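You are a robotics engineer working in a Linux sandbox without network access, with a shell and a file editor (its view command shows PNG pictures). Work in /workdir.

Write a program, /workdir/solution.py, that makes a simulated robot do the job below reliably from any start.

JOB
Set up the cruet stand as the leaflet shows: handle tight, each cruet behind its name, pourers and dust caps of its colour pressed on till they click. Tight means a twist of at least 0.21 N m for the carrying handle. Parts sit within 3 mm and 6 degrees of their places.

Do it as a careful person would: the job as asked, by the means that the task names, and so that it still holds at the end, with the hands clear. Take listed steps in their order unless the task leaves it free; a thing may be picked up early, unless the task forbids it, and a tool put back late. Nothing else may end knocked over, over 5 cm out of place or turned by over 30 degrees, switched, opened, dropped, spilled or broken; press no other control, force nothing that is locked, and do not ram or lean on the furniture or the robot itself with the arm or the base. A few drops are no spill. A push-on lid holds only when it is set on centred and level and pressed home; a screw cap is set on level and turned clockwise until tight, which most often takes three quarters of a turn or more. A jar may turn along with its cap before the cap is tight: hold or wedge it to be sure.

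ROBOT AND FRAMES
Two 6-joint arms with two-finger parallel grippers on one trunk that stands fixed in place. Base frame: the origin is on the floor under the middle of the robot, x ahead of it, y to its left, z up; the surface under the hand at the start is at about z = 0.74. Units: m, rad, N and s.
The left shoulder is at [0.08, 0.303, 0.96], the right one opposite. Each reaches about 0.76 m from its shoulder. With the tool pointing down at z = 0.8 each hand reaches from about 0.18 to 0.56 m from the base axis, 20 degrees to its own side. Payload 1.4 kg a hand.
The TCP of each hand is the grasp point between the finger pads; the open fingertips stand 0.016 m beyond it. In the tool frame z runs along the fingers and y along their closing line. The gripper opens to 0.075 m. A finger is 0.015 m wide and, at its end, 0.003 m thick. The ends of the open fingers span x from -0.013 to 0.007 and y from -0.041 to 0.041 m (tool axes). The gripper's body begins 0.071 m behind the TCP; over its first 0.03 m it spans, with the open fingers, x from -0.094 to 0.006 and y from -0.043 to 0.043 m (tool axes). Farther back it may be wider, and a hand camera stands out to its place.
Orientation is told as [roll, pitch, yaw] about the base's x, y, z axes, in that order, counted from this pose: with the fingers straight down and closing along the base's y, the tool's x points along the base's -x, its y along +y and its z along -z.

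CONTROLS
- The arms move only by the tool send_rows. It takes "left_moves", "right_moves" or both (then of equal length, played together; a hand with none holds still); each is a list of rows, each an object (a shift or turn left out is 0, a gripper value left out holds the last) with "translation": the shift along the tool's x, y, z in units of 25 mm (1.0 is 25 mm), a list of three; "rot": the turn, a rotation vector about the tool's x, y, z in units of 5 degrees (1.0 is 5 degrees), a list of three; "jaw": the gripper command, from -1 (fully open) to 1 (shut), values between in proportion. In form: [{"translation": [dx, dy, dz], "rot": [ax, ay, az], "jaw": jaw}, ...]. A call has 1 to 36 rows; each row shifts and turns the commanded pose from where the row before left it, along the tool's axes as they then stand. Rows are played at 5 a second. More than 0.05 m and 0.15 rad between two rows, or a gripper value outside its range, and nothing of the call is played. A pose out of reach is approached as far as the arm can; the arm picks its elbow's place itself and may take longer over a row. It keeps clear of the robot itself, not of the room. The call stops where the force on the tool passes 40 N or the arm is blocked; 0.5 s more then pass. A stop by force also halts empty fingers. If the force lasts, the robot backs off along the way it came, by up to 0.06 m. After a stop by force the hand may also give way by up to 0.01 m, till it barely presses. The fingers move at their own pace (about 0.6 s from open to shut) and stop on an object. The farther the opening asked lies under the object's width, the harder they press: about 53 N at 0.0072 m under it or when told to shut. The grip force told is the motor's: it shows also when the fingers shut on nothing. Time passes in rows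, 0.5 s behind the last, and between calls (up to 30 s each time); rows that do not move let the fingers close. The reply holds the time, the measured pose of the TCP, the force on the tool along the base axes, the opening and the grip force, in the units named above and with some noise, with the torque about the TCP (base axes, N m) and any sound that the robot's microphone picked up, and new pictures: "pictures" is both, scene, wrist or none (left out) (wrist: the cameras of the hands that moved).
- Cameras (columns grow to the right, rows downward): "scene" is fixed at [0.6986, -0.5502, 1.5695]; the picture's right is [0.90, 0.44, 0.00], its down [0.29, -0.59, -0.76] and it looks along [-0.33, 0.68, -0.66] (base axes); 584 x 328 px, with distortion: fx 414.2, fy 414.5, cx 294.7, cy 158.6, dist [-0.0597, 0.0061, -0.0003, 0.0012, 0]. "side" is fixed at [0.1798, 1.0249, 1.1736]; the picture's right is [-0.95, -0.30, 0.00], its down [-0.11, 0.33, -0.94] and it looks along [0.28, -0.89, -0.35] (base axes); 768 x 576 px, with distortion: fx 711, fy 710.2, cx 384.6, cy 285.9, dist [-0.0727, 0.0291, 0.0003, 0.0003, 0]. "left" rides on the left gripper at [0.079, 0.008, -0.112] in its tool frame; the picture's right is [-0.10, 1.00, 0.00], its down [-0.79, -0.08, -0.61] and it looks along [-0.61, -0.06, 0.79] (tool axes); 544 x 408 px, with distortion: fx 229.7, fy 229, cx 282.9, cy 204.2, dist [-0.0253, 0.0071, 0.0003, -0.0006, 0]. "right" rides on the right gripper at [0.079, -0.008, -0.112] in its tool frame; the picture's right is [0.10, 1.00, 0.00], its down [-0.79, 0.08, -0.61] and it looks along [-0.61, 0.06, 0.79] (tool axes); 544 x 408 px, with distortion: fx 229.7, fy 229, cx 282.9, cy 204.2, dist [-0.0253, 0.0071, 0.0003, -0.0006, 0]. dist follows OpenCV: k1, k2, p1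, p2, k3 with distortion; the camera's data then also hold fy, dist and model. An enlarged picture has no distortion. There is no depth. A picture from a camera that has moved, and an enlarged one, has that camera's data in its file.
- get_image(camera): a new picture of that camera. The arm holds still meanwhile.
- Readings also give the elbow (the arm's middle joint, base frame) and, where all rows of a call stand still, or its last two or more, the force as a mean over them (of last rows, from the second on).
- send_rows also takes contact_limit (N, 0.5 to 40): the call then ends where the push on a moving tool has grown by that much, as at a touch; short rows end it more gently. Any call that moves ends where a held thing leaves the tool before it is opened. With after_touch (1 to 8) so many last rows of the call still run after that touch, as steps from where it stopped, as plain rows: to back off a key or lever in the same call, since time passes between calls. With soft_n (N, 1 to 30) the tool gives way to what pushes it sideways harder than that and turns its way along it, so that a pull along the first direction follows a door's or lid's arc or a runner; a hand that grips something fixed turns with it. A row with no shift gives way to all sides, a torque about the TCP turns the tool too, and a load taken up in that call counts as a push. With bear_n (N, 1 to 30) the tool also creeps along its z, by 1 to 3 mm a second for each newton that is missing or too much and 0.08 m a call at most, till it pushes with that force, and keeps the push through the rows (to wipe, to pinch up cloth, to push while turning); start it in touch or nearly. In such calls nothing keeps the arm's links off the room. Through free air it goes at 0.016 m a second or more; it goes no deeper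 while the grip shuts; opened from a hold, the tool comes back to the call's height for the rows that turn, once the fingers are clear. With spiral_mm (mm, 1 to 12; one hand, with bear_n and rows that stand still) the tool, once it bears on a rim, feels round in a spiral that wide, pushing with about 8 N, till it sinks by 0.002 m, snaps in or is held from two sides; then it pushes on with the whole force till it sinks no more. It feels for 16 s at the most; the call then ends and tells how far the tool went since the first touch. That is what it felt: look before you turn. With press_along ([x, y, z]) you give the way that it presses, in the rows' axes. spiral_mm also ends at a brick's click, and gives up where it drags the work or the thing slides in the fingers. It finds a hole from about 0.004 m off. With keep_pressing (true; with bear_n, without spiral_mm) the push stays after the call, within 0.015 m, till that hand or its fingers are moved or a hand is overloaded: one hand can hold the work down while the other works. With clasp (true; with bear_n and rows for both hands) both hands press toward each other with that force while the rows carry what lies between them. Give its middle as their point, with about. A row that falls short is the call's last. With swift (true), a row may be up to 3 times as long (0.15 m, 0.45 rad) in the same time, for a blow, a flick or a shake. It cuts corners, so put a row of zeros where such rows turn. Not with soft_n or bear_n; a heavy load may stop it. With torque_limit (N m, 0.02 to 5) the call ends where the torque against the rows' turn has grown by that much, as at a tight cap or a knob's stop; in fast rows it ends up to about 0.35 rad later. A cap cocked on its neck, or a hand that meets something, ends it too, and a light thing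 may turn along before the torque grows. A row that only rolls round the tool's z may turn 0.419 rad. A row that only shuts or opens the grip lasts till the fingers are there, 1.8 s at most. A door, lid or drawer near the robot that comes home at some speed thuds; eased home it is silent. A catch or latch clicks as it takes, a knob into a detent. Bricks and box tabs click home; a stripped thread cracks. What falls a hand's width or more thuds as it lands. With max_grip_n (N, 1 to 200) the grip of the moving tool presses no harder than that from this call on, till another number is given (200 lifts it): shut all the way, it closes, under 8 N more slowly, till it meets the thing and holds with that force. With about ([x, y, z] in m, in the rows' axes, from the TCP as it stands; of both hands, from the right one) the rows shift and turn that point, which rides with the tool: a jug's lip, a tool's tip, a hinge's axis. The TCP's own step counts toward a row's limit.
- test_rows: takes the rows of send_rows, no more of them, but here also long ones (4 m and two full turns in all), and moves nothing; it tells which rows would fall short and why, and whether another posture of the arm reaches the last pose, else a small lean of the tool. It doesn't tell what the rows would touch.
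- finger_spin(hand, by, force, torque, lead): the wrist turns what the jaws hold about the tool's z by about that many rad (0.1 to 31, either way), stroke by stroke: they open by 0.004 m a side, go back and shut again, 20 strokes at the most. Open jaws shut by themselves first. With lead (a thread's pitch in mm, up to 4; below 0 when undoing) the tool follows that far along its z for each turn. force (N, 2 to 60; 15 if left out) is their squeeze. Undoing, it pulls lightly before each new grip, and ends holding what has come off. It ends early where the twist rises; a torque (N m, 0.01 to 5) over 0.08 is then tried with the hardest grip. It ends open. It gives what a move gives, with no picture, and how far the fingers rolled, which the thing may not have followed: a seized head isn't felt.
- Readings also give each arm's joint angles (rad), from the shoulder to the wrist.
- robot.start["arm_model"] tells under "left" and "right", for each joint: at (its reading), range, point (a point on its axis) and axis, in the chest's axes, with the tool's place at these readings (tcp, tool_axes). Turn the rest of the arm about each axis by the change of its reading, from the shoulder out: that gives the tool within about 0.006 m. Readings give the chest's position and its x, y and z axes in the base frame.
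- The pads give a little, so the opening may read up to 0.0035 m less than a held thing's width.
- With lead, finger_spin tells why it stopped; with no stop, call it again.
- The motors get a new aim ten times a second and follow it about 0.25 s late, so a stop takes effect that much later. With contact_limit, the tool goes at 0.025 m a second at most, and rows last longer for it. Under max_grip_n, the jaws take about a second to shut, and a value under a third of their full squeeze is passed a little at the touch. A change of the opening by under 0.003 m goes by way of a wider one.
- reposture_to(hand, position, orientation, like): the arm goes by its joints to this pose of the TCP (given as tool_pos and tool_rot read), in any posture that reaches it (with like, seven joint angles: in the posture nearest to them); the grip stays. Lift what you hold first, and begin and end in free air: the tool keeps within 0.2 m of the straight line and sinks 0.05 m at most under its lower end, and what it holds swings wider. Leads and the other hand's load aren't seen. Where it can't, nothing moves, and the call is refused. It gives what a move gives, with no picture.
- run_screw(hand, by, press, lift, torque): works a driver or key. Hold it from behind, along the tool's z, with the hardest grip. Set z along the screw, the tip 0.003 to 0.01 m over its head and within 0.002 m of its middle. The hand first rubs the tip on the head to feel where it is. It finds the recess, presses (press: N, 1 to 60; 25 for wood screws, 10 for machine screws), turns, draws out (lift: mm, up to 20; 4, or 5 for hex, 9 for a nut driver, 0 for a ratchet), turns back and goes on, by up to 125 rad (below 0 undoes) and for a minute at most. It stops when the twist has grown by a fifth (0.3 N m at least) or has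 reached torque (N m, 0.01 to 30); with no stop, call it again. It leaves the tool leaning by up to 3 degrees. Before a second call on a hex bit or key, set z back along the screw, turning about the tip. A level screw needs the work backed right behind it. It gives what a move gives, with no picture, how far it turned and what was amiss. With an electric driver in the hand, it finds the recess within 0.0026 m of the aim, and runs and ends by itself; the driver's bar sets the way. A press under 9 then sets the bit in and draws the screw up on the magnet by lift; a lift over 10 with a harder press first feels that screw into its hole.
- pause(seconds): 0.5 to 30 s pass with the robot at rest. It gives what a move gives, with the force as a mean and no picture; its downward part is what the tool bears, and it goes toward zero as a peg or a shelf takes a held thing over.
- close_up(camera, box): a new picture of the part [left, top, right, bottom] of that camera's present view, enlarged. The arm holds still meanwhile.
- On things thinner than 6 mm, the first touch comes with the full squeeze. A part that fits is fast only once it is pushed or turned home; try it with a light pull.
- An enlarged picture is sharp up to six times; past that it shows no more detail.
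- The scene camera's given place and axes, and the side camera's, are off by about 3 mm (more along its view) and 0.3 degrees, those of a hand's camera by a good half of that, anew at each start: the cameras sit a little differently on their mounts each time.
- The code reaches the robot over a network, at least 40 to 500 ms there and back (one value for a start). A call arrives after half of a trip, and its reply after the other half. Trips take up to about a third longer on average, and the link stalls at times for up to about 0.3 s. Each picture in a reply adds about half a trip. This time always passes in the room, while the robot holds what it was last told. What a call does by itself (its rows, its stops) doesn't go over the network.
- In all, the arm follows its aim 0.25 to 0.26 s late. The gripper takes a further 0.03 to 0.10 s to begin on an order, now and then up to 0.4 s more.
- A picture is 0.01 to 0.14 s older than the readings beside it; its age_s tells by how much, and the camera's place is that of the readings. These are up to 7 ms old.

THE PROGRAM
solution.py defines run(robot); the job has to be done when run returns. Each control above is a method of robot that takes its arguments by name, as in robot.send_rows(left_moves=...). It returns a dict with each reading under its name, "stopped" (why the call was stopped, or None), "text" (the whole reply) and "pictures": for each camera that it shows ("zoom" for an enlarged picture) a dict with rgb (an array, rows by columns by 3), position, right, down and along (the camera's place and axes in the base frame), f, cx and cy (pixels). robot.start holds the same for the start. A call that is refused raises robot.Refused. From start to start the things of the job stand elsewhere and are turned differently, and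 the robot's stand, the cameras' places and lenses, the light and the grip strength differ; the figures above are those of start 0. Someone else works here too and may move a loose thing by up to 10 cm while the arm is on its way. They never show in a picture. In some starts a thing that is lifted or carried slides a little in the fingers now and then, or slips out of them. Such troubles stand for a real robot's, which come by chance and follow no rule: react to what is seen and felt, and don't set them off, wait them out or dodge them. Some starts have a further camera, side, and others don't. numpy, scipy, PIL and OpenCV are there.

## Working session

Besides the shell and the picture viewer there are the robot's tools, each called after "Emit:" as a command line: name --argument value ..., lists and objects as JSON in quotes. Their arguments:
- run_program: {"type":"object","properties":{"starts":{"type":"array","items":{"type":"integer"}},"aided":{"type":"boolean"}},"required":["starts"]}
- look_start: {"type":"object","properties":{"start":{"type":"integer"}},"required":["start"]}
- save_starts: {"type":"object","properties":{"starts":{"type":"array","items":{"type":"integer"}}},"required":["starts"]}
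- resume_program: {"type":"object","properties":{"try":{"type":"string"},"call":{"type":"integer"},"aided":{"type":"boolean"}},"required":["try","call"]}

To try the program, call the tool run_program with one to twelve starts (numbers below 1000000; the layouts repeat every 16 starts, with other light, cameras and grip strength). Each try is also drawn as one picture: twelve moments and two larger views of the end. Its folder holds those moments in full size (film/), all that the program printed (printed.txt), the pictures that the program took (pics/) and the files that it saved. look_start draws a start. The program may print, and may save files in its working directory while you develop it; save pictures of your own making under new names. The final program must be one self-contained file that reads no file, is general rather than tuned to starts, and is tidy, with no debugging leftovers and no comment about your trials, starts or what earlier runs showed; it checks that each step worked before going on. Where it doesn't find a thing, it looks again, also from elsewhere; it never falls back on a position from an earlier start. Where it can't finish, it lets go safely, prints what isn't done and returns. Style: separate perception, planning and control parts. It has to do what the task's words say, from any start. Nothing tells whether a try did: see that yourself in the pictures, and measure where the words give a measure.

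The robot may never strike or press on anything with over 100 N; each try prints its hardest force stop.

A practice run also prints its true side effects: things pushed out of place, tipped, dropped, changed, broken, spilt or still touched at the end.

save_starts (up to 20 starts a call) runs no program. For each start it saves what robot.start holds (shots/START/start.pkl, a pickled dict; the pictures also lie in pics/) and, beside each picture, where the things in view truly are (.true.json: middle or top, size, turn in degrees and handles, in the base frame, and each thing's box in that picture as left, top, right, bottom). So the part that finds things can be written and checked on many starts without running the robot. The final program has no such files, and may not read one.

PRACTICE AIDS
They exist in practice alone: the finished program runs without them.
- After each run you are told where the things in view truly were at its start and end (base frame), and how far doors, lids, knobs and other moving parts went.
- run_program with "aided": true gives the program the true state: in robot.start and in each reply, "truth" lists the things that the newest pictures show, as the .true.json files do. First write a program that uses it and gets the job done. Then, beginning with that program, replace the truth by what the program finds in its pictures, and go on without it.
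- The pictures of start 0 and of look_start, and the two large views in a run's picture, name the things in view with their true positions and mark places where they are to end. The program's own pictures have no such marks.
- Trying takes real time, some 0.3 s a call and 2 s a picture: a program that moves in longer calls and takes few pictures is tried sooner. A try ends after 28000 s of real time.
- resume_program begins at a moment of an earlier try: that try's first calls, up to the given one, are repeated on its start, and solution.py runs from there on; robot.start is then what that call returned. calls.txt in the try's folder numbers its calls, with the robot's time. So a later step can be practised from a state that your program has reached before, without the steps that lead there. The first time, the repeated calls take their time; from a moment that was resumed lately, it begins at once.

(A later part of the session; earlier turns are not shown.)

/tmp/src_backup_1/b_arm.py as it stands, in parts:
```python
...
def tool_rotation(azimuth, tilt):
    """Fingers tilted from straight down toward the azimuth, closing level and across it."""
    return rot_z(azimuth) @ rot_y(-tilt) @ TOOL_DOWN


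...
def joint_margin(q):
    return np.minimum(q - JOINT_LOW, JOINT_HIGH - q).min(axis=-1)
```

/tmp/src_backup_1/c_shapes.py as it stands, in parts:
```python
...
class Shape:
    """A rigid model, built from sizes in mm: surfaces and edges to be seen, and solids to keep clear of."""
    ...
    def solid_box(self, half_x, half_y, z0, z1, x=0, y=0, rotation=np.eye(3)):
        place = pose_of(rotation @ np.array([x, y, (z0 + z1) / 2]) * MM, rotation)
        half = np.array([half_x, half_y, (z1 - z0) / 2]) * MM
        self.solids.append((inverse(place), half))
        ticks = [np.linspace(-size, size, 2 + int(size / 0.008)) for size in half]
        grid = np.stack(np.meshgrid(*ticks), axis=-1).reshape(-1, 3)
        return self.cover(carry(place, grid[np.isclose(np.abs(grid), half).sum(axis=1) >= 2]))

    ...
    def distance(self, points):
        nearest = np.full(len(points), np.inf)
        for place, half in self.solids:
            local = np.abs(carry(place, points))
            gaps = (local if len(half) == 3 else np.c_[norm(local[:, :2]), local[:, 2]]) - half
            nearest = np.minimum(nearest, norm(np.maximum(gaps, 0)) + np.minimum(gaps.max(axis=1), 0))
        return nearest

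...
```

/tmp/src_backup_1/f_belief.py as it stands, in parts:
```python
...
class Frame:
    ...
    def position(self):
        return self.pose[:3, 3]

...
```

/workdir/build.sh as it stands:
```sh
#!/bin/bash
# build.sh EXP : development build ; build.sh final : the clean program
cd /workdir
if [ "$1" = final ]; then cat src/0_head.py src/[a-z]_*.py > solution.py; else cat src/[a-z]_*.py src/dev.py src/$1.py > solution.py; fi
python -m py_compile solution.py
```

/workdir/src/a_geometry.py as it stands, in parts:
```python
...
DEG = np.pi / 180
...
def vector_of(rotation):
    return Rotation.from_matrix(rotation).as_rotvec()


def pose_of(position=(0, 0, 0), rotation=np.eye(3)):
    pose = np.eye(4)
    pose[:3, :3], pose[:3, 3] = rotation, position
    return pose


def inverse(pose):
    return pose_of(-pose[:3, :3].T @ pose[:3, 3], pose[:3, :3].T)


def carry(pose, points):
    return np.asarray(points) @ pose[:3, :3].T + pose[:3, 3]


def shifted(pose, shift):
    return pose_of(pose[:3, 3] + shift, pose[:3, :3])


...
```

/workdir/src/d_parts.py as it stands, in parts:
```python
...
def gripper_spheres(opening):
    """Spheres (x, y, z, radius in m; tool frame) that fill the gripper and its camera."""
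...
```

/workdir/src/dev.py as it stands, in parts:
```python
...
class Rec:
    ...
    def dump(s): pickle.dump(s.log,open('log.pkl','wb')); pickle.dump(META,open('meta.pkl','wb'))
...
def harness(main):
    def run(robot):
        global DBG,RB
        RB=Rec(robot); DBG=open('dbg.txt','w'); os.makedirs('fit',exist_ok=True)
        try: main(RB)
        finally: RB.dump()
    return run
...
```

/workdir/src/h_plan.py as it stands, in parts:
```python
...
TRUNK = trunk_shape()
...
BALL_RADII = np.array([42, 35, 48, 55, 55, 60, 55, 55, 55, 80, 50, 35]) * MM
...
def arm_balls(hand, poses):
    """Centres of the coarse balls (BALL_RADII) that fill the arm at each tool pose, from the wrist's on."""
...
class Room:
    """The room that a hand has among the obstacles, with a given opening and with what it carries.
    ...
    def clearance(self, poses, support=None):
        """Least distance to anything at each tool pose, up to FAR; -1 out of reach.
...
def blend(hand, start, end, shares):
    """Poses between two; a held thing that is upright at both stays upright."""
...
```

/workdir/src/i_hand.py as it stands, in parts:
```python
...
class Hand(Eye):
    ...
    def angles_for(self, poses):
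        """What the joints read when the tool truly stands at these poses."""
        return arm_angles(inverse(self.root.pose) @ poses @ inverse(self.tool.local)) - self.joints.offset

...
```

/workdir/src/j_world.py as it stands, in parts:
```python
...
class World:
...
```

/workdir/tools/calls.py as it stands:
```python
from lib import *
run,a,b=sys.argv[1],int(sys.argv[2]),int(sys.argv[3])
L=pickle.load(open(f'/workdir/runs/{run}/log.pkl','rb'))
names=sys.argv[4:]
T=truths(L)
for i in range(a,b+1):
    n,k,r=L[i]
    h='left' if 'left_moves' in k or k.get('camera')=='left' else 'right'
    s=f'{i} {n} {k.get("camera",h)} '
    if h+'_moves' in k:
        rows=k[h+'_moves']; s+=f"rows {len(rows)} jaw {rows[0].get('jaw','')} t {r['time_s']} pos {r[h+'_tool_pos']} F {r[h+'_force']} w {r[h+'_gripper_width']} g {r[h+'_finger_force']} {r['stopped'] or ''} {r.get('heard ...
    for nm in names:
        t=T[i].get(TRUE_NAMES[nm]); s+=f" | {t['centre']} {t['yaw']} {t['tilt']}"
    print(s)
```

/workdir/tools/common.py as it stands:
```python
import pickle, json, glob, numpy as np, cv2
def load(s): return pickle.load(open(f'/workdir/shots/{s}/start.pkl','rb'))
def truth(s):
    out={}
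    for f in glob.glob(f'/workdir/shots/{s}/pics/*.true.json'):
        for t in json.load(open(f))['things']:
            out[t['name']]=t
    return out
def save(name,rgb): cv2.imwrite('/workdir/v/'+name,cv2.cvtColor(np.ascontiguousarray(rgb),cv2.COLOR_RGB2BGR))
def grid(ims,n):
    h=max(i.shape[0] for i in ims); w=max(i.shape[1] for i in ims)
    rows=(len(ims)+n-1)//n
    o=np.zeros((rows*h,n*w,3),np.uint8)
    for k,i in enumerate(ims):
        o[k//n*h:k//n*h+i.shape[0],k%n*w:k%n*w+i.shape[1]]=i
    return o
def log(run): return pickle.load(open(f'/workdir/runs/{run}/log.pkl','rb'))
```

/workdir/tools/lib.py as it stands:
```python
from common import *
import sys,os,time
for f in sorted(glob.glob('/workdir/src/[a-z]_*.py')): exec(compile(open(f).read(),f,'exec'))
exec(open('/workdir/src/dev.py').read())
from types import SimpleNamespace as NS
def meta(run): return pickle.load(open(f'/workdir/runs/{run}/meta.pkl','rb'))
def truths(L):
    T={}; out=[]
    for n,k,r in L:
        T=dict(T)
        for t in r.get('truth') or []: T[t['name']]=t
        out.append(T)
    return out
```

```bash
cd /workdir && for s in 1 4 12; do echo "== $s"; grep -B7 -A12 "SETBACK the [a-z ]*\(does not\|moved\)\|SETBACK something" runs/011_start$s/dbg.txt | cut -c1-210; done; for s in 1 2 4 7 12; do echo == $s; grep -c "turn ->" runs/011_start$s/dbg.txt;  grep -A7 "stop True" runs/011_start$s/dbg.txt | grep "turn ->" | cut -c1-170; grep "insert ->" runs/011_start$s/dbg.txt | cut -c1-150; done
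```

```text
== 1
[487]    fit left green cap 1.00 [ 0.7 -0.5  1.1] green pourer 0.79 [ 0.1  0.4 -0.2] base -1.00 [ 0.1  0.5 -0.1] guard -1.00 [ 0.1  0.4 -0.1]
[488]    fit right green cap 0.97 [ 0.6 -0.7 -0. ] green pourer 0.97 [ 0.5 -0.4  0.2] base -1.00 [ 0.5 -0.4  0.2] guard -1.00 [ 0.5 -0.4  0.2]
[488] insert -> green cap off [ 0.  -0.1 -0.2] turn [0.3 0.1 0. ] fast True TRUE ([0.1, -0.1, 0.0], 0, -3.0) snap
[488] mount -> 
[488] mount ===== red cap
[488] pick red cap left tilt 0.60
[492] notice_moves -> ['rack', 'red cap']
[492] SETBACK something has been moved
[492] recover False
[496] notice_moves -> ['rack', 'red cap']
[500] choose rack scene [([0.529, -0.211, 0.74], 0), ([0.522, -0.228, 0.74], 0)]
[501]    fit scene rack 1.00 [2.  2.3 0.4]
[501]    fit scene rack 0.99 [ 8.8 18.7 -0.7]
[501] find_again -> rack  [ 0.53 -0.21  0.74] lean 0 err [ 1.4  4.4 -0. ]
[501] choose red cap left [([0.384, -0.22, 0.74], 0), ([0.382, -0.234, 0.747], 90), ([0.386, -0.207, 0.747], 90)]
[502]    fit left red cap 1.00 [ 1.  -3.6  2.1]
[502]    fit left red cap 1.00 [ 2.1 -1.4  0.4]
[502]    fit left red cap 0.89 [ -0.5 -10.    3. ]
[502] find_again -> red cap  [ 0.38 -0.22  0.74] lean 0 err [-1.7 -0.8  0. ]
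[502] pick red cap left tilt 0.60
== 4
[234] bring_over -> red cruet off [ 2.   2.9 83.3] turn [-0.  -0.4  0. ] fast False TRUE ([-2.1, -2.2, 82.0], 0, -95.0) 
[237]    fit left red cruet 0.89 [ 0.1 -0.  -0.1] base 0.99 [ 0.3 -0.3  0.4] guard 0.80 [ 0.3 -0.3  0.5]
[238]    fit right red cruet 0.87 [-0.6  0.1  0.1] base -1.00 [-0.3  0.  -0.1] guard 0.80 [-0.3  0.  -0.3]
[240] enter -> red cruet off [ 0.   0.  58.8] turn [-2.4 -1.2  0. ] fast False TRUE ([1.9, -2.2, 57.0], 3, -95.0) 
[242] press -> 4 0 F [-0.5, 1.0, 3.4]  red cruet off [0.  0.6 1.4] turn [-0.1 -0.1  0. ] fast False TRUE ([-0.1, -0.2, -0.0], 0, -95.0)
[243]    fit left red cruet 0.38 [0. 0. 0.] base 0.71 [ 0.1  0.3 -0.1] guard 0.65 [ 0.2  0.2 -0. ]
[243]    fit left red cruet 0.31 [0. 0. 0.] base 0.71 [ 0.1  0.3 -0.1] guard 0.65 [ 0.2  0.2 -0. ]
[243] SETBACK the red cruet or its seat does not show where it should
[243] recover False
[248] notice_moves -> []
[250] press -> 4 0 F [-0.6, -0.4, 4.0]  red cruet off [0.1 0.9 1.7] turn [0.3 0.1 0. ] fast False TRUE ([-0.1, -0.2, -0.0], 0, -95.0)
[251]    fit left red cruet 0.44 [-0.1  0.   0. ] base 0.70 [-0.1  0.2 -0. ] guard 0.65 [-0.1  0.1  0. ]
[251] confirm_entry -> red cruet off [0.1 0.9 1.5] turn [0.4 0.3 0. ] fast False TRUE ([-0.1, -0.2, -0.0], 0, -95.0) 
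[251] bed -> red cruet off [0.1 0.9 1.5] turn [0.4 0.3 0. ] fast False TRUE ([-0.1, -0.2, -0.0], 0, -95.0) 
[255]    fit left red cruet 0.42 [ 0.2 -0.7  0.6] base 0.76 [-0.  -0.7  0.4] guard 0.81 [-0.1 -0.6  0.4]
[256]    fit right red cruet 0.97 [-0.1 -0.2 -0.2] base 0.85 [ 0.  -0.2  0.1] guard 0.70 [ 0.1 -0.2 -0. ]
[256] insert -> red cruet off [-0.   1.   1.5] turn [ 0.   0.1 -0. ] fast False TRUE ([-0.1, -0.2, -0.0], 0, -95.0) 
[256] mount -> 
[256] mount ===== green pourer
[256] pick green pourer right tilt 0.15
== 12
[182] turn -> 130 stop True twist -0.02 F [-1.5, 1.5, -1.1] h 0.8 [([0.527, 0.108, 0.882], -13.0), ([0.518, 0.106, 0.787], -78.0)]
[183] turn -> 5 stop False twist 0.29 F [0.9, -1.9, 8.9] h 0.8 [([0.527, 0.108, 0.882], -16.0), ([0.518, 0.106, 0.787], -78.0)]
[184] turn -> 5 stop False twist 0.41 F [1.1, -2.2, 5.7] h 0.8 [([0.527, 0.108, 0.882], -19.0), ([0.518, 0.106, 0.787], -78.0)]
[185] turn -> 5 stop False twist 0.59 F [2.4, -4.5, 6.3] h 0.8 [([0.527, 0.108, 0.882], -21.0), ([0.518, 0.106, 0.787], -78.0)]
[185] screw -> handle off [-0.1  0.   0.8] turn [-0.4  0.2  0. ] fast True TRUE ([0.1, 0.1, 0.0], 0, -21.0) 
[189]    fit left handle 0.68 [ 1.7 -0.2 -0. ] base -1.00 [ 1.8 -0.4  0.6] guard 0.76 [ 1.8 -0.2  0.6]
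[190]    fit right handle 0.86 [-2.1  2.2  0.2] base -1.00 [-2.   2.2 -0. ] guard 0.73 [-2.   2.2 -0.1]
[190] SETBACK the handle or its seat does not show where it should
[190] mount -> 
[190] mount ===== green cruet
[190] pick green cruet left tilt 0.60
[194] notice_moves -> []
[196]    fit left green cruet 0.92 [-1.5 -0.4  1. ]
[199]    fit left green cruet 0.96 [-0.7  0.2  0.3]
[204]    fit left green cruet 0.94 [ 0.3 -0.6  1.8]
[204] pick -> w 0.0241
[208]    fit left green cruet 0.94 [ 0.1 -0.2 -0.3] base 0.98 [ 0.9 -1.8  0.2] guard 0.90 [ 0.6 -1.6  0.1]
[209]    fit right green cruet 0.83 [-0.5  0.2  1.6] base -1.00 [0.1 0.  0.9] guard 0.75 [-0.1  0.1  0.8]
[209] bring_over -> green cruet off [-3.5  0.  83.3] turn [-0.2 -0.1 -0. ] fast False TRUE ([-0.1, 3.1, 82.0], 0, 71.0) 
[212]    fit left green cruet 0.94 [ 0.1 -0.1 -0.2] base 0.99 [-0.1 -0.6  0.6] guard 0.89 [-0.2 -0.6  0.7]
== 1
27
[207] turn -> 80 stop True twist -0.03 F [-0.8, -1.4, 0.0] h 1.4 [([0.391, 0.173, 0.883], -172.0), ([0.398, 0.167, 0.787], 47.0)]
[208] turn -> 5 stop False twist 0.10 F [-0.3, -2.6, 7.5] h 1.4 [([0.391, 0.173, 0.883], -176.0), ([0.398, 0.167, 0.787], 47.0)]
[209] turn -> 5 stop False twist 0.06 F [-2.7, -5.9, 6.3] h 1.4 [([0.391, 0.173, 0.883], 179.0), ([0.398, 0.167, 0.787], 47.0)]
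[210] turn -> 5 stop False twist 0.16 F [-3.4, -6.9, 6.7] h 1.4 [([0.391, 0.173, 0.883], 175.0), ([0.398, 0.167, 0.787], 47.0)]
[218] turn -> 80 stop False twist 0.16 F [-2.4, -5.9, 1.1] h 1.4 [([0.391, 0.173, 0.882], 96.0), ([0.398, 0.167, 0.787], 47.0)]
[225] turn -> 80 stop False twist 0.07 F [-2.5, -5.7, 3.3] h 0.9 [([0.391, 0.173, 0.882], 17.0), ([0.398, 0.167, 0.787], 47.0)]
[230] turn -> 80 stop True twist 0.02 F [-0.1, 0.0, 0.6] h 0.9 [([0.391, 0.173, 0.882], -29.0), ([0.398, 0.167, 0.787], 47.0)]
[231] turn -> 5 stop False twist 0.28 F [-0.8, -1.1, 7.1] h 0.9 [([0.391, 0.173, 0.882], -31.0), ([0.398, 0.167, 0.787], 47.0)]
[232] turn -> 5 stop False twist 0.39 F [-3.1, -5.4, 6.0] h 0.9 [([0.391, 0.173, 0.882], -33.0), ([0.398, 0.167, 0.787], 47.0)]
[233] turn -> 5 stop False twist 0.38 F [-1.4, -4.6, 7.4] h 0.9 [([0.391, 0.173, 0.882], -35.0), ([0.398, 0.167, 0.787], 47.0)]
[234] turn -> 5 stop False twist 0.41 F [-1.4, -3.4, 6.9] h 0.9 [([0.391, 0.173, 0.882], -36.0), ([0.398, 0.167, 0.787], 47.0)]
[235] turn -> 5 stop False twist 0.54 F [-2.4, -4.7, 6.4] h 0.9 [([0.391, 0.173, 0.882], -38.0), ([0.398, 0.167, 0.787], 47.0)]
[59] insert -> guard off [-0.2 -0.2  0.4] turn [-0.1  0.1 -0.1] fast False TRUE ([-0.3, -0.2, -0.0], 0, -133.0) 
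[240] insert -> handle off [-0.2  0.1  0.4] turn [-0.1  0.2  0. ] fast True TRUE ([-0.3, -0.2, 0.0], 0, -38.0) 
[284] insert -> green cruet off [1.7 0.6 3.3] turn [-2.5  1.  -0. ] fast False TRUE ([-1.3, -0.8, 2.0], 3, -34.0) 
[312] insert -> green cruet off [ 1.6 -0.6  3.3] turn [-1.2  2.3  0. ] fast False TRUE ([-1.3, -0.8, 2.0], 3, -35.0) 
[336] insert -> green cruet off [0.4 1.1 1.2] turn [-0.1  0.2  0. ] fast False TRUE ([-1.3, 1.2, -0.0], 0, -35.0) 
[369] insert -> red cruet off [-0.9  0.1  1.4] turn [0.1 0.1 0. ] fast False TRUE ([-0.4, -1.6, -0.0], 0, -172.0) 
[409] insert -> green pourer off [ 0.1  0.4 -0.4] turn [0.2 0.4 0. ] fast True TRUE ([-0.2, 0.6, 0.0], 0, -53.0) snap
[450] insert -> red pourer off [-0.5 -0.4 -0.8] turn [0.3 0.  0. ] fast True TRUE ([-0.1, 0.8, 0.0], 0, -110.0) snap
[488] insert -> green cap off [ 0.  -0.1 -0.2] turn [0.3 0.1 0. ] fast True TRUE ([0.1, -0.1, 0.0], 0, -3.0) snap
[542] insert -> red cap off [ 0.1 -0.1 -0. ] turn [-0.7  0.1 -0. ] fast True TRUE ([0.0, -0.0, 0.0], 0, -106.0) snap
== 2
18
[192] turn -> 110 stop True twist -0.05 F [-0.4, -1.7, -2.8] h 0.9 [([0.408, 0.064, 0.882], -4.0), ([0.4, 0.065, 0.787], -90.0)]
[193] turn -> 5 stop False twist 0.31 F [4.8, 3.4, 7.9] h 0.9 [([0.409, 0.064, 0.882], -7.0), ([0.4, 0.065, 0.787], -90.0)]
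[194] turn -> 5 stop False twist 0.36 F [1.5, -0.1, 6.6] h 0.9 [([0.409, 0.064, 0.882], -9.0), ([0.4, 0.065, 0.787], -90.0)]
[195] turn -> 5 stop False twist 0.41 F [3.6, 0.6, 7.2] h 0.9 [([0.409, 0.064, 0.882], -11.0), ([0.4, 0.065, 0.787], -90.0)]
[196] turn -> 5 stop False twist 0.60 F [6.7, 2.9, 8.8] h 0.9 [([0.408, 0.064, 0.882], -13.0), ([0.4, 0.065, 0.787], -90.0)]
[58] insert -> guard off [-0.4 -0.2  0.4] turn [ 0.1 -0.   0.3] fast False TRUE ([-1.1, 1.0, -0.0], 0, 89.0) 
[201] insert -> handle off [ 0.1 -0.2  0.7] turn [-0.5 -0.  -0. ] fast True TRUE ([-0.1, -1.0, 0.0], 0, -14.0) 
[247] insert -> green cruet off [-0.8  0.7  3.3] turn [-1.7  0.8  0. ] fast False TRUE ([-0.1, -2.0, 2.0], 3, -124.0) 
[275] insert -> green cruet off [-0.9  0.4  3.4] turn [-1.7  0.3  0. ] fast False TRUE ([-0.1, -2.0, 2.0], 2, -124.0) 
[301] insert -> green cruet off [-0.1  0.4  1.3] turn [ 0.5 -0.1  0. ] fast False TRUE ([-0.1, 0.0, -0.0], 0, -123.0) 
[358] insert -> red cruet off [ 0.2 -0.8  1.4] turn [-0.1  0.  -0. ] fast False TRUE ([-2.1, -1.0, -0.0], 0, 163.0) 
[393] insert -> green pourer off [-0.2  0.3 -0.4] turn [ 0.1 -0.1  0. ] fast True TRUE ([0.4, -0.2, 0.0], 0, -143.0) snap
[429] insert -> red pourer off [-0.1  0.2 -0.1] turn [ 0.1 -0.1 -0. ] fast True TRUE ([0.2, 0.6, 0.0], 0, -3.0) snap
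[467] insert -> green cap off [ 0.   0.1 -0.1] turn [ 0.1 -0.4  0. ] fast True TRUE ([0.1, -0.0, 0.0], 0, 70.0) snap
[507] insert -> red cap off [ 0.1  0.1 -0.1] turn [ 0.3  0.  -0. ] fast True TRUE ([-0.1, 0.1, 0.0], 0, -27.0) snap
== 4
14
[174] turn -> 120 stop True twist -0.06 F [-0.4, 0.3, -0.1] h 1.9 [([0.269, 0.052, 0.882], -8.0), ([0.27, 0.061, 0.787], 170.0)]
[175] turn -> 5 stop False twist 0.50 F [3.5, 3.2, 9.1] h 1.9 [([0.269, 0.052, 0.882], -9.0), ([0.27, 0.061, 0.787], 170.0)]
[58] insert -> guard off [0.2 0.3 0.4] turn [-0.1  0.1 -0.1] fast False TRUE ([-0.3, -0.1, -0.0], 0, -10.0) 
[180] insert -> handle off [-0.2  0.1  0.3] turn [-0.2 -0.1  0. ] fast True TRUE ([0.6, -0.0, 0.0], 0, -10.0) 
[217] insert -> green cruet off [0.1 0.6 1.5] turn [ 0.1  0.  -0. ] fast False TRUE ([-0.7, -0.9, -0.0], 0, -48.0) 
[256] insert -> red cruet off [-0.   1.   1.5] turn [ 0.   0.1 -0. ] fast False TRUE ([-0.1, -0.2, -0.0], 0, -95.0) 
[290] insert -> green pourer off [ 0.1  0.  -0.2] turn [-0.4  0.1 -0. ] fast True TRUE ([0.2, -0.5, 0.0], 0, -90.0) snap
[325] insert -> red pourer off [ 0.1 -0.1 -0.1] turn [0.1 0.2 0. ] fast True TRUE ([0.3, -0.2, 0.0], 0, -119.0) snap
[368] insert -> green cap off [-0.2 -0.   0.1] turn [ 0.1 -0.4 -0. ] fast True TRUE ([0.0, 0.1, 0.0], 0, -98.0) snap
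[402] insert -> red cap off [ 0.3  0.3 -0.6] turn [ 0.1 -0.1 -0. ] fast True TRUE ([0.0, 0.0, 0.0], 0, -82.0) snap
== 7
13
[187] turn -> 130 stop True twist -0.03 F [0.5, 0.9, -2.1] h 1.1 [([0.445, 0.081, 0.882], -41.0), ([0.442, 0.073, 0.787], -18.0)]
[188] turn -> 5 stop False twist 0.48 F [4.9, -4.2, 7.9] h 1.1 [([0.445, 0.081, 0.882], -42.0), ([0.442, 0.073, 0.787], -18.0)]
[71] insert -> guard off [-0.3 -0.4  0.5] turn [-0.   0.   0.1] fast False TRUE ([0.2, -0.7, -0.0], 0, 162.0) 
[193] insert -> handle off [-0.1  0.1  0.3] turn [-0.   0.2 -0. ] fast True TRUE ([0.2, -0.7, 0.0], 0, -43.0) 
[230] insert -> green cruet off [ 0.3 -0.7  1.3] turn [0.2 0.2 0. ] fast False TRUE ([-0.1, -1.2, -0.0], 0, -141.0) 
[270] insert -> red cruet off [1.  2.  0.3] turn [1.1 0.2 0. ] fast False TRUE ([1.5, -0.1, -0.0], 0, 90.0) 
[322] insert -> green pourer off [-0.   0.2  0.2] turn [0.4 0.7 0. ] fast True TRUE ([0.3, 0.4, 0.0], 0, -103.0) snap
[361] insert -> red pourer off [-0.1 -0.8 -0.2] turn [0.5 2.  0. ] fast True TRUE ([-0.1, 0.6, 0.0], 0, -64.0) snap
[402] insert -> green cap off [-0.  -0.1 -0. ] turn [-0.2  0.  -0. ] fast True TRUE ([0.2, 0.0, 0.0], 0, -47.0) snap
[448] insert -> red cap off [ 0.1 -0.5  0. ] turn [-0.4 -0.8 -0. ] fast True TRUE ([0.7, -0.1, 0.0], 0, -157.0) snap
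== 12
15
[182] turn -> 130 stop True twist -0.02 F [-1.5, 1.5, -1.1] h 0.8 [([0.527, 0.108, 0.882], -13.0), ([0.518, 0.106, 0.787], -78.0)]
[183] turn -> 5 stop False twist 0.29 F [0.9, -1.9, 8.9] h 0.8 [([0.527, 0.108, 0.882], -16.0), ([0.518, 0.106, 0.787], -78.0)]
[184] turn -> 5 stop False twist 0.41 F [1.1, -2.2, 5.7] h 0.8 [([0.527, 0.108, 0.882], -19.0), ([0.518, 0.106, 0.787], -78.0)]
[185] turn -> 5 stop False twist 0.59 F [2.4, -4.5, 6.3] h 0.8 [([0.527, 0.108, 0.882], -21.0), ([0.518, 0.106, 0.787], -78.0)]
[62] insert -> guard off [-0.1  0.3  0.7] turn [ 0.1 -0.1 -0. ] fast False TRUE ([0.1, 0.1, -0.0], 0, -78.0) 
[225] insert -> green cruet off [0.2 1.  1.4] turn [0.5 0.  0. ] fast False TRUE ([1.9, 1.1, -0.0], 0, 70.0) 
[269] insert -> red cruet off [ 0.1 -0.5  1.7] turn [-0.2  0.2 -0. ] fast False TRUE ([-0.7, 0.1, -0.0], 0, 121.0) 
[311] insert -> green pourer off [-0.   0.  -0.2] turn [0.1 0.  0. ] fast True TRUE ([0.0, 0.2, 0.0], 0, -138.0) snap
[347] insert -> red pourer off [ 0.1 -0.2 -0.2] turn [0.3 0.1 0. ] fast True TRUE ([0.0, 0.7, 0.0], 0, -49.0) snap
[382] insert -> green cap off [-0.2 -0.2 -0. ] turn [-0.1 -0.2 -0. ] fast True TRUE ([0.0, 0.0, 0.0], 0, -131.0) snap
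[418] insert -> red cap off [ 0.1 -0.  -0. ] turn [-0.5  0.4 -0. ] fast True TRUE ([0.0, -0.1, 0.0], 0, -129.0) snap
```

```bash
cd /workdir && sed -n '/===== green cruet/,/===== red cruet/p' runs/011_start2/dbg.txt | grep -v "    fit" | cut -c1-190; cd tools; python calls.py 011_start2 228 247 'green cruet' | cut -c1-190
```

```text
[201] mount ===== green cruet
[201] pick green cruet left tilt 0.60
[205] notice_moves -> []
[214] pick -> w 0.024
[219] bring_over -> green cruet off [-5.8 -1.  88. ] turn [-0.4  0.   0. ] fast False TRUE ([-1.1, 5.0, 87.0], 0, -126.0) 
[233] press -> 3 0 F [-0.3, -0.7, 1.2]  green cruet off [-1.2  1.4 61.8] turn [-0.6 -1.2 -0. ] fast False TRUE ([0.9, 1.0, 61.0], 1, -125.0)
[233] enter -> green cruet off [-1.2  1.4 61.8] turn [-0.6 -1.2 -0. ] fast False TRUE ([0.9, 1.0, 61.0], 1, -125.0) 
[235] press -> 4 0 F [-0.7, 1.2, 2.1]  green cruet off [0.6 0.1 3. ] turn [-0.1 -0.5 -0. ] fast False TRUE ([-0.1, 0.0, 3.0], 1, -125.0)
[237] press -> 5 2 F [2.4, -1.1, 4.6]  green cruet off [0.5 1.2 3. ] turn [-0.  -0.2  0. ] fast False TRUE ([-0.1, 0.0, 3.0], 1, -125.0)
[239] press -> 7 3 F [-2.2, -0.7, 4.4]  green cruet off [0.7 1.5 2.5] turn [-0.  -0.3  0. ] fast False TRUE ([0.9, -1.0, 3.0], 1, -125.0)
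[241] press -> 9 3.5 F [1.9, -0.9, 7.7]  green cruet off [1.6 2.2 2.1] turn [ 0.1  0.1 -0. ] fast False TRUE ([-0.1, -2.0, 2.0], 2, -125.0)
[242] confirm_entry -> green cruet off [0.4 0.4 3.1] turn [-0.4  0.2  0. ] fast False TRUE ([-0.1, -2.0, 2.0], 2, -125.0) 
[242] bed -> green cruet off [0.4 0.4 3.1] turn [-0.4  0.2  0. ] fast False TRUE ([-0.1, -2.0, 2.0], 2, -125.0) 
[247] insert -> green cruet off [-0.8  0.7  3.3] turn [-1.7  0.8  0. ] fast False TRUE ([-0.1, -2.0, 2.0], 3, -124.0) 
[247] pick green cruet left tilt 0.60
[250] notice_moves -> []
[261] pick -> w 0.0243
[263] press -> 4 0 F [-0.6, -0.8, 2.6]  green cruet off [0.7 0.7 3.5] turn [ 0.   0.5 -0. ] fast False TRUE ([-0.1, -1.0, 2.0], 2, -124.0)
[265] press -> 5 2 F [-2.5, -0.3, 2.4]  green cruet off [1.1 2.  3. ] turn [ 0.1  0.3 -0. ] fast False TRUE ([-0.1, -1.0, 2.0], 2, -124.0)
[267] press -> 7 3 F [-2.5, 0.1, 5.1]  green cruet off [1.6 2.7 3.1] turn [ 0.5  0.4 -0. ] fast False TRUE ([0.9, -1.0, 2.0], 2, -124.0)
[269] press -> 9 3.5 F [0.4, 0.4, 9.0]  green cruet off [0.4 2.4 2.6] turn [ 0.2  0.2 -0. ] fast False TRUE ([0.9, -1.0, 2.0], 2, -124.0)
[270] confirm_entry -> green cruet off [-0.2  0.5  3.6] turn [-0.3 -0.3 -0. ] fast False TRUE ([0.9, -1.0, 2.0], 2, -124.0) 
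[270] bed -> green cruet off [-0.2  0.5  3.6] turn [-0.3 -0.3 -0. ] fast False TRUE ([0.9, -1.0, 2.0], 2, -124.0) 
[275] insert -> green cruet off [-0.9  0.4  3.4] turn [-1.7  0.3  0. ] fast False TRUE ([-0.1, -2.0, 2.0], 2, -124.0) 
[275] pick green cruet left tilt 0.60
[278] notice_moves -> []
[288] pick -> w 0.0243
[290] press -> 4 0 F [2.5, -0.5, 3.4]  green cruet off [0.6 0.8 3.3] turn [-0.4  0.6  0. ] fast False TRUE ([-0.1, -2.0, 2.0], 3, -124.0)
[292] press -> 5 2 F [-2.2, 0.1, 2.4]  green cruet off [0.9 1.6 1.9] turn [-0.1  0.7  0. ] fast False TRUE ([-0.1, -2.0, 1.0], 2, -124.0)
[293] confirm_entry -> green cruet off [-0.2  0.8  2.2] turn [-0.4  0.7  0. ] fast False TRUE ([-0.1, -2.0, 1.0], 2, -124.0) 
[295] press -> 7 3 F [-1.1, -0.3, 4.2]  green cruet off [-0.1  1.7  1.1] turn [-0.1  0.4  0. ] fast False TRUE ([-0.1, -1.0, -0.0], 1, -123.0)
[296] confirm_entry -> green cruet off [0.1 0.5 1.3] turn [-0.4  0.3  0. ] fast False TRUE ([-0.1, -1.0, -0.0], 1, -123.0) 
[296] bed -> green cruet off [0.1 0.5 1.3] turn [-0.4  0.3  0. ] fast False TRUE ([-0.1, -1.0, -0.0], 1, -123.0) 
[301] insert -> green cruet off [-0.1  0.4  1.3] turn [ 0.5 -0.1  0. ] fast False TRUE ([-0.1, 0.0, -0.0], 0, -123.0) 
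[301] mount -> 
[301] mount ===== red cruet
228 send_rows left rows 1 jaw  t 416.2 pos [0.4119, 0.1199, 0.9465] F [-1.2, 0.2, -0.4] w 0.024 g 59.3   | [0.409, 0.112, 0.888] -126.0 0
229 send_rows left rows 1 jaw  t 417.0 pos [0.4114, 0.121, 0.9451] F [0.6, -0.5, -1.1] w 0.024 g 58.8   | [0.408, 0.112, 0.886] -126.0 0
230 send_rows left rows 1 jaw  t 417.9 pos [0.4109, 0.1222, 0.945] F [1.0, -1.1, -2.2] w 0.024 g 59.0   | [0.407, 0.113, 0.886] -126.0 0
231 send_rows left rows 1 jaw  t 418.7 pos [0.412, 0.1219, 0.9486] F [-3.2, 1.0, -3.0] w 0.024 g 59.2   | [0.408, 0.112, 0.89] -126.0 0
232 send_rows left rows 3 jaw  t 419.9 pos [0.416, 0.1216, 0.941] F [0.7, -0.4, -0.4] w 0.024 g 58.7   | [0.411, 0.112, 0.882] -125.0 1
233 send_rows left rows 2 jaw  t 420.9 pos [0.4148, 0.1217, 0.9394] F [-0.3, -0.7, 1.2] w 0.024 g 58.9   | [0.41, 0.113, 0.881] -125.0 1
234 send_rows left rows 16 jaw  t 424.8 pos [0.4115, 0.1191, 0.8807] F [1.7, 0.2, 5.0] w 0.024 g 59.0   | [0.408, 0.112, 0.823] -125.0 1
235 send_rows left rows 2 jaw  t 425.8 pos [0.4115, 0.1191, 0.8806] F [-0.7, 1.2, 2.1] w 0.024 g 59.4   | [0.409, 0.112, 0.823] -125.0 1
236 send_rows left rows 1 jaw  t 426.7 pos [0.4105, 0.1193, 0.8811] F [0.9, 0.9, 1.4] w 0.024 g 59.2   | [0.408, 0.112, 0.823] -125.0 1
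237 send_rows left rows 14 jaw  t 430.1 pos [0.4129, 0.1211, 0.8805] F [2.4, -1.1, 4.6] w 0.024 g 59.0   | [0.409, 0.112, 0.823] -125.0 1
238 send_rows left rows 1 jaw  t 430.9 pos [0.413, 0.1206, 0.881] F [2.4, -1.3, 1.7] w 0.024 g 58.6   | [0.409, 0.112, 0.823] -125.0 1
239 send_rows left rows 15 jaw  t 434.6 pos [0.413, 0.12, 0.8801] F [-2.2, -0.7, 4.4] w 0.024 g 58.6   | [0.41, 0.111, 0.823] -125.0 1
240 send_rows left rows 1 jaw  t 435.4 pos [0.4118, 0.1185, 0.8806] F [2.0, 0.3, -0.3] w 0.024 g 58.6   | [0.409, 0.112, 0.823] -124.0 1
241 send_rows left rows 18 jaw  t 439.6 pos [0.4123, 0.1183, 0.8795] F [1.9, -0.9, 7.7] w 0.024 g 58.9   | [0.409, 0.11, 0.822] -125.0 2
242 close_up left  | [0.409, 0.11, 0.822] -125.0 2
243 send_rows left rows 2 jaw  t 441.3 pos [0.4121, 0.1167, 0.8803] F [0.8, 0.5, -1.1] w 0.024 g 58.9   | [0.409, 0.11, 0.822] -125.0 2
244 send_rows left rows 1 jaw 0.013333333333333197 t 442.9 pos [0.412, 0.1164, 0.8803] F [0.0, -0.8, -0.2] w 0.037 g 0.0   | [0.409, 0.11, 0.822] -124.0 3
245 send_rows left rows 6 jaw  t 444.7 pos [0.4125, 0.128, 0.924] F [-0.1, 0.3, -1.6] w 0.037 g 0.0   | [0.409, 0.11, 0.822] -124.0 3
246 close_up left  | [0.409, 0.11, 0.822] -124.0 3
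247 close_up right  | [0.409, 0.11, 0.822] -124.0 3
```

```bash
cd /workdir && python - <<'E'
import cv2,numpy as np
ims=[cv2.imread(f'runs/011_start4/fit/{i:04d}.jpg') for i in (243,255)]+[cv2.imread('runs/011_start2/fit/0247.jpg'),cv2.imread('runs/011_start1/fit/0502.jpg')]
ims=[cv2.resize(i,(int(i.shape[1]*480/i.shape[0]),480)) for i in ims]
cv2.imwrite('v/a.jpg',np.hstack(ims))
E
cd tools; python - <<'E'
from lib import *
import re
Q={}
for s in (1,2,4,7,9,12):
    for i,m in meta(f'011_start{s}').items():
        for b,q in zip(m['bodies'],m['q']):
            if q>=0: Q.setdefault(b.split()[-1],[]).append(q)
for k,v in Q.items(): print(k,len(v),np.percentile(v,[0,1,5,25,50]).round(2))
L=pickle.load(open(f'/workdir/runs/011_start9/log.pkl','rb'))
for i,(n,k,r) in enumerate(L):
    if 'at its end' in r['text']: print(i,[l for l in r['text'].split('\n') if 'its end' in l or 'left_joint' in l])
E
```

```text
fingers 12 [0.94 0.94 0.95 0.97 0.98]
base 309 [0.52 0.72 0.87 0.95 0.98]
guard 338 [0.1  0.44 0.62 0.75 0.83]
handle 131 [0.68 0.69 0.74 0.84 0.87]
cruet 273 [0.08 0.28 0.73 0.87 0.91]
pourer 227 [0.53 0.6  0.66 0.79 0.85]
cap 172 [0.65 0.72 0.75 0.89 0.98]
rack 1 [0.99 0.99 0.99 0.99 0.99]
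472 ['left_joint angles: [1.098, 0.483, 0.0, 1.484, 1.52, 1.311, -1.056]', 'left hand out of reach, approached as far as the arm can: row 1 (row 1: joint 4 at its end (1 is at the shoulder); short by 0.003 m and 0.0 rad)']
```

View /workdir/v/a.jpg

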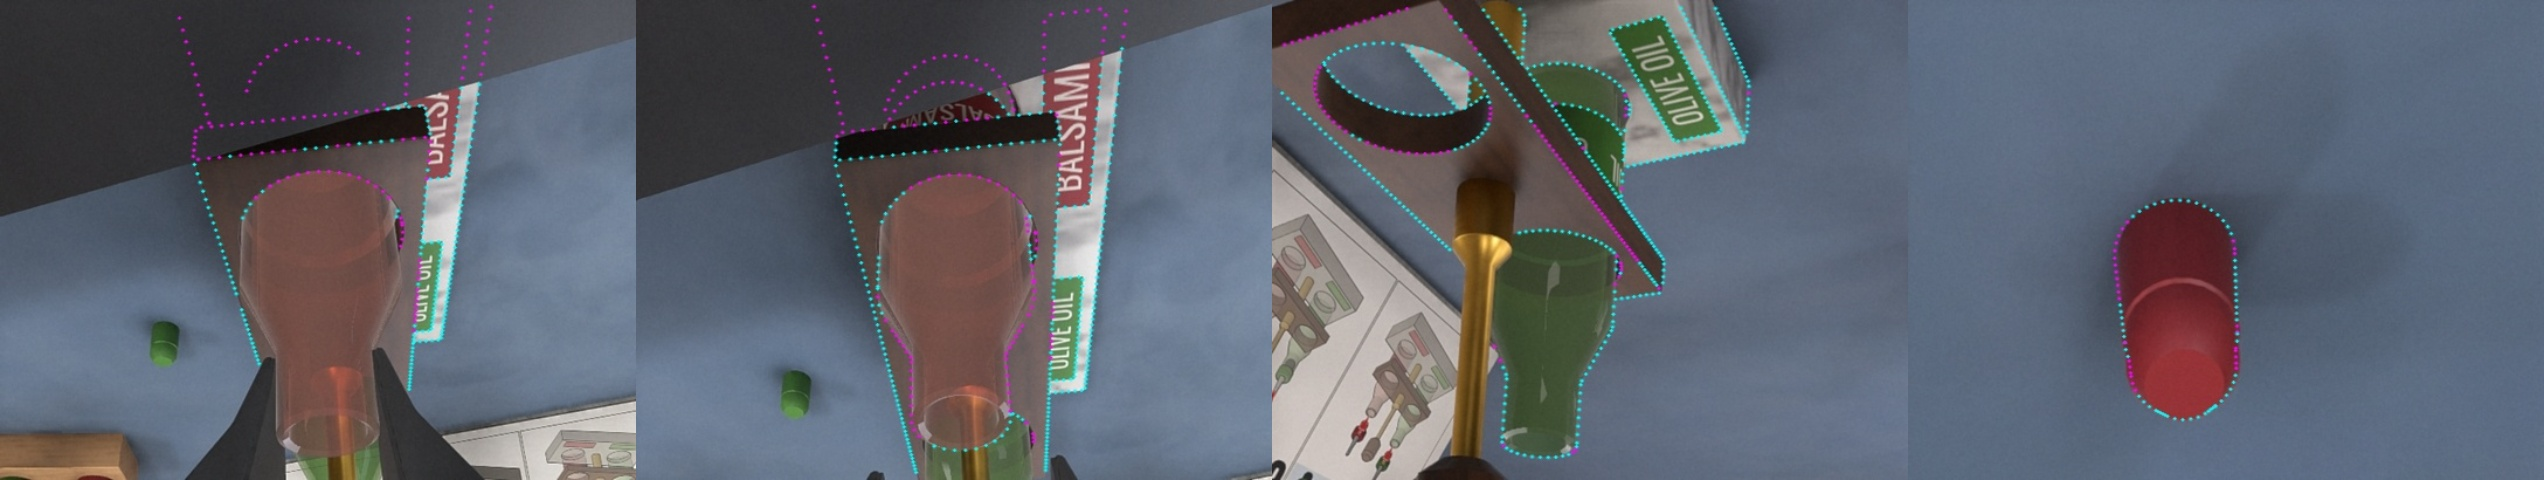

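```bash
cd /workdir && ls -la v | head -60; ls runs/002_start0/pics | head -30
```

```text
total 37896
drwxr-xr-x  2 agent agent    4096 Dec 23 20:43 .
drwxr-xr-x 11 agent agent    4096 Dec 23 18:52 ..
-rw-r--r--  1 agent agent  260890 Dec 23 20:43 a.jpg
-rw-r--r--  1 agent agent 2893976 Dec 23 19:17 a.png
-rw-r--r--  1 agent agent 1382004 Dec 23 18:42 b.png
-rw-r--r--  1 agent agent 2530902 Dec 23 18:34 c.png
-rw-r--r--  1 agent agent 3526500 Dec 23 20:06 det.png
-rw-r--r--  1 agent agent 2163794 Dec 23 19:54 det1.png
-rw-r--r--  1 agent agent 1834765 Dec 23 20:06 det16.png
-rw-r--r--  1 agent agent 1691823 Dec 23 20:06 det30.png
-rw-r--r--  1 agent agent   52270 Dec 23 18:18 fit0.pkl
-rw-r--r--  1 agent agent   52304 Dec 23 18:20 fit1.pkl
-rw-r--r--  1 agent agent 3847963 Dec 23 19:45 hands.png
-rw-r--r--  1 agent agent 2327432 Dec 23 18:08 ortho.png
-rw-r--r--  1 agent agent 3249081 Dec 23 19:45 scenes.png
-rw-r--r--  1 agent agent 2398181 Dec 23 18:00 scenes0.png
-rw-r--r--  1 agent agent 2362745 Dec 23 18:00 scenes1.png
-rw-r--r--  1 agent agent 2932920 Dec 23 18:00 sides.png
-rw-r--r--  1 agent agent 2906069 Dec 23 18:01 z1.png
-rw-r--r--  1 agent agent 2348028 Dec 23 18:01 z2.png
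000_left.json
000_left.png
000_right.json
000_right.png
000_scene.json
000_scene.png
000_side.json
000_side.png
001_zoom.json
001_zoom.png
002_zoom.json
002_zoom.png
003_zoom.json
003_zoom.png
004_zoom.json
004_zoom.png
005_zoom.json
005_zoom.png
006_zoom.json
006_zoom.png
007_zoom.json
007_zoom.png
008_zoom.json
008_zoom.png
009_zoom.json
009_zoom.png
```

View /workdir/v/z1.png

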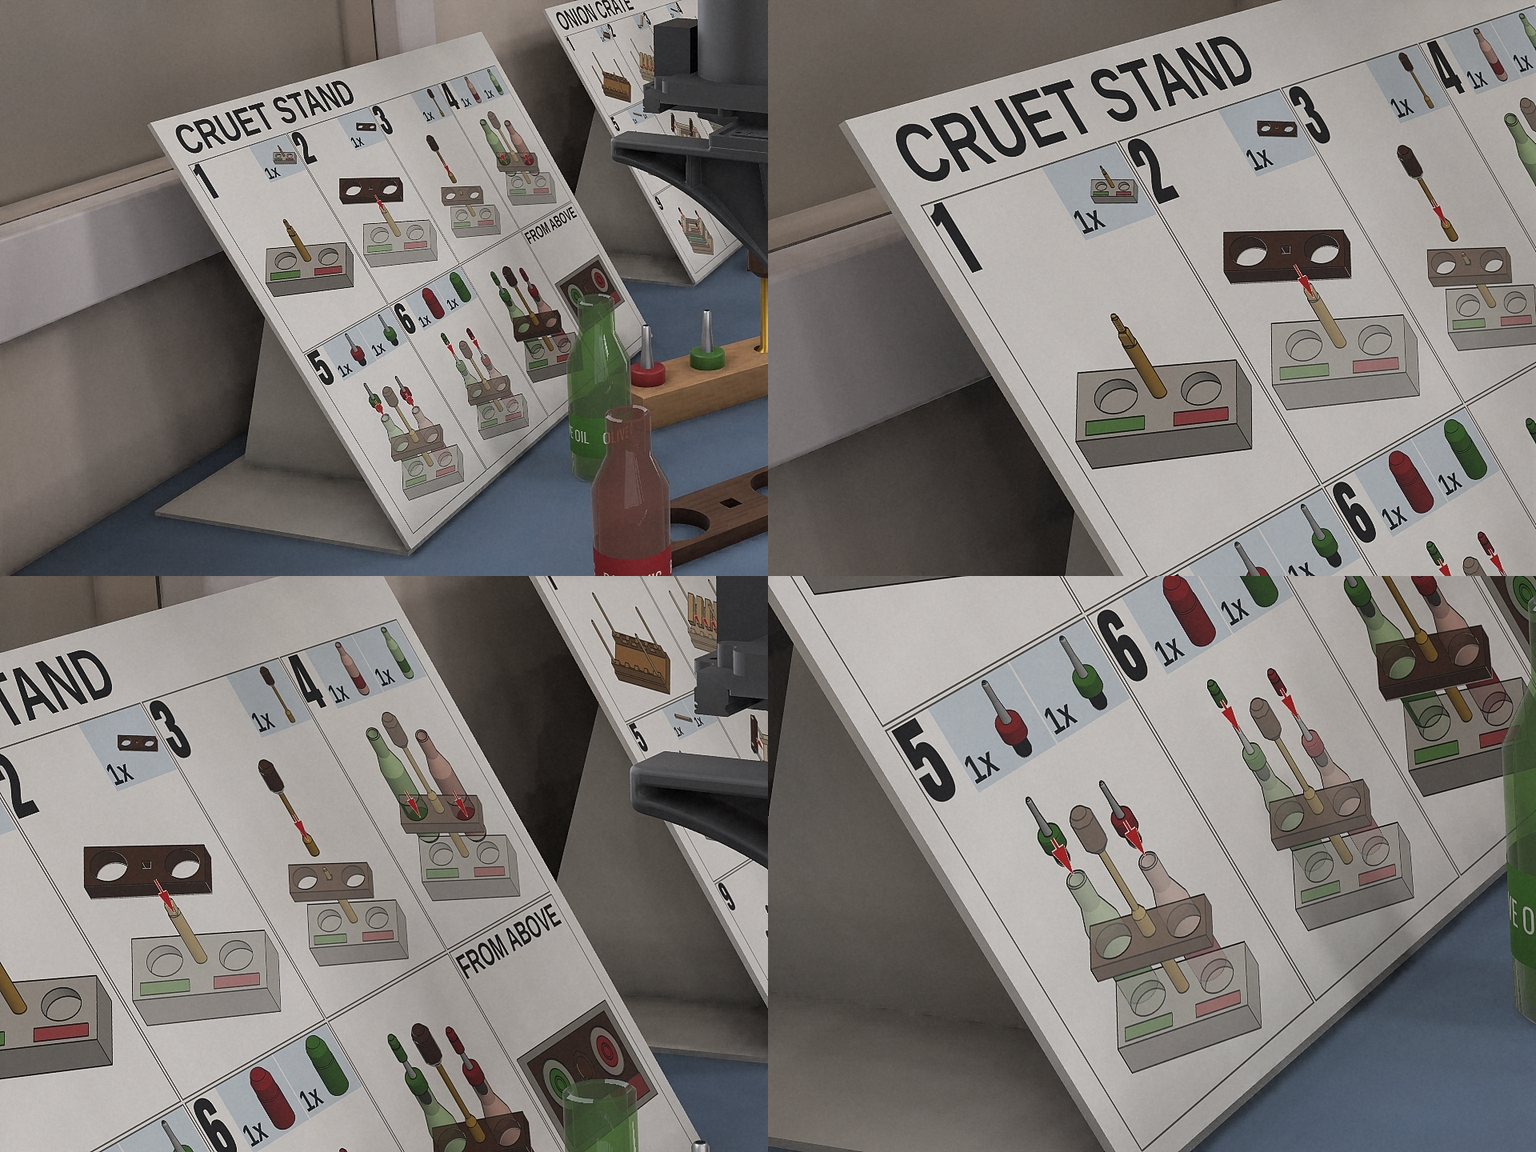

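```bash
cd /workdir && cat > src/exp7.py <<'E'
def main(rb):
    W=World(rb); rng=np.random.default_rng(int(abs(rb.start['left_tool_pos'][0])*1e6)); out=[]
    big=Shape().solid_box(100,400,700,920,x=35)
    while len(out)<450:
        h=W.hands[rng.integers(2)]
        P=pose_of([rng.uniform(.13,.36),np.sign(h.root.position[1])*rng.uniform(-.2,.55),rng.choice([.76,.78,.86,.92,rng.uniform(.76,1.05)])],tool_rotation(rng.uniform(-np.pi,np.pi),rng.uniform(-.6,1.3)))
        Q=shifted(P,(.07,0,.05))
        if joint_margin(h.angles_for(np.array([P,Q]))).min()<.05: continue
        c=Room(h,[],.035).clearance(P[None])[0]
        pts=np.vstack([carry(P,gripper_spheres(35)[:,:3]),arm_balls(h,P[None])[0]]); rad=np.r_[gripper_spheres(35)[:,3],BALL_RADII]
        d=(TRUNK.distance(pts)-rad); d[-6:-4]=1
        if not -.015<d.min()<.06: continue
        cur=h.tool.pose; rows=[]
        mid=blend(h,cur,Q,[.5])[0]; mid[0,3]+=.08; mid[2,3]+=.05
        for T in (mid,Q,P):
            s=inverse(cur)@T; rows.append({'translation':(s[:3,3]/.025).tolist(),'rot':(vector_of(s[:3,:3])/(5*DEG)).tolist()}); cur=T
        try: r=rb.r.test_rows(**{h.name+'_moves':rows})
        except rb.Refused as e: r={'text':'REFUSED '+str(e)}
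        out.append((h.name,P,r['text']))
    pickle.dump(out,open('probe.pkl','wb'))
run=harness(main)
E
./build.sh exp7
```

```text
(no output)
```

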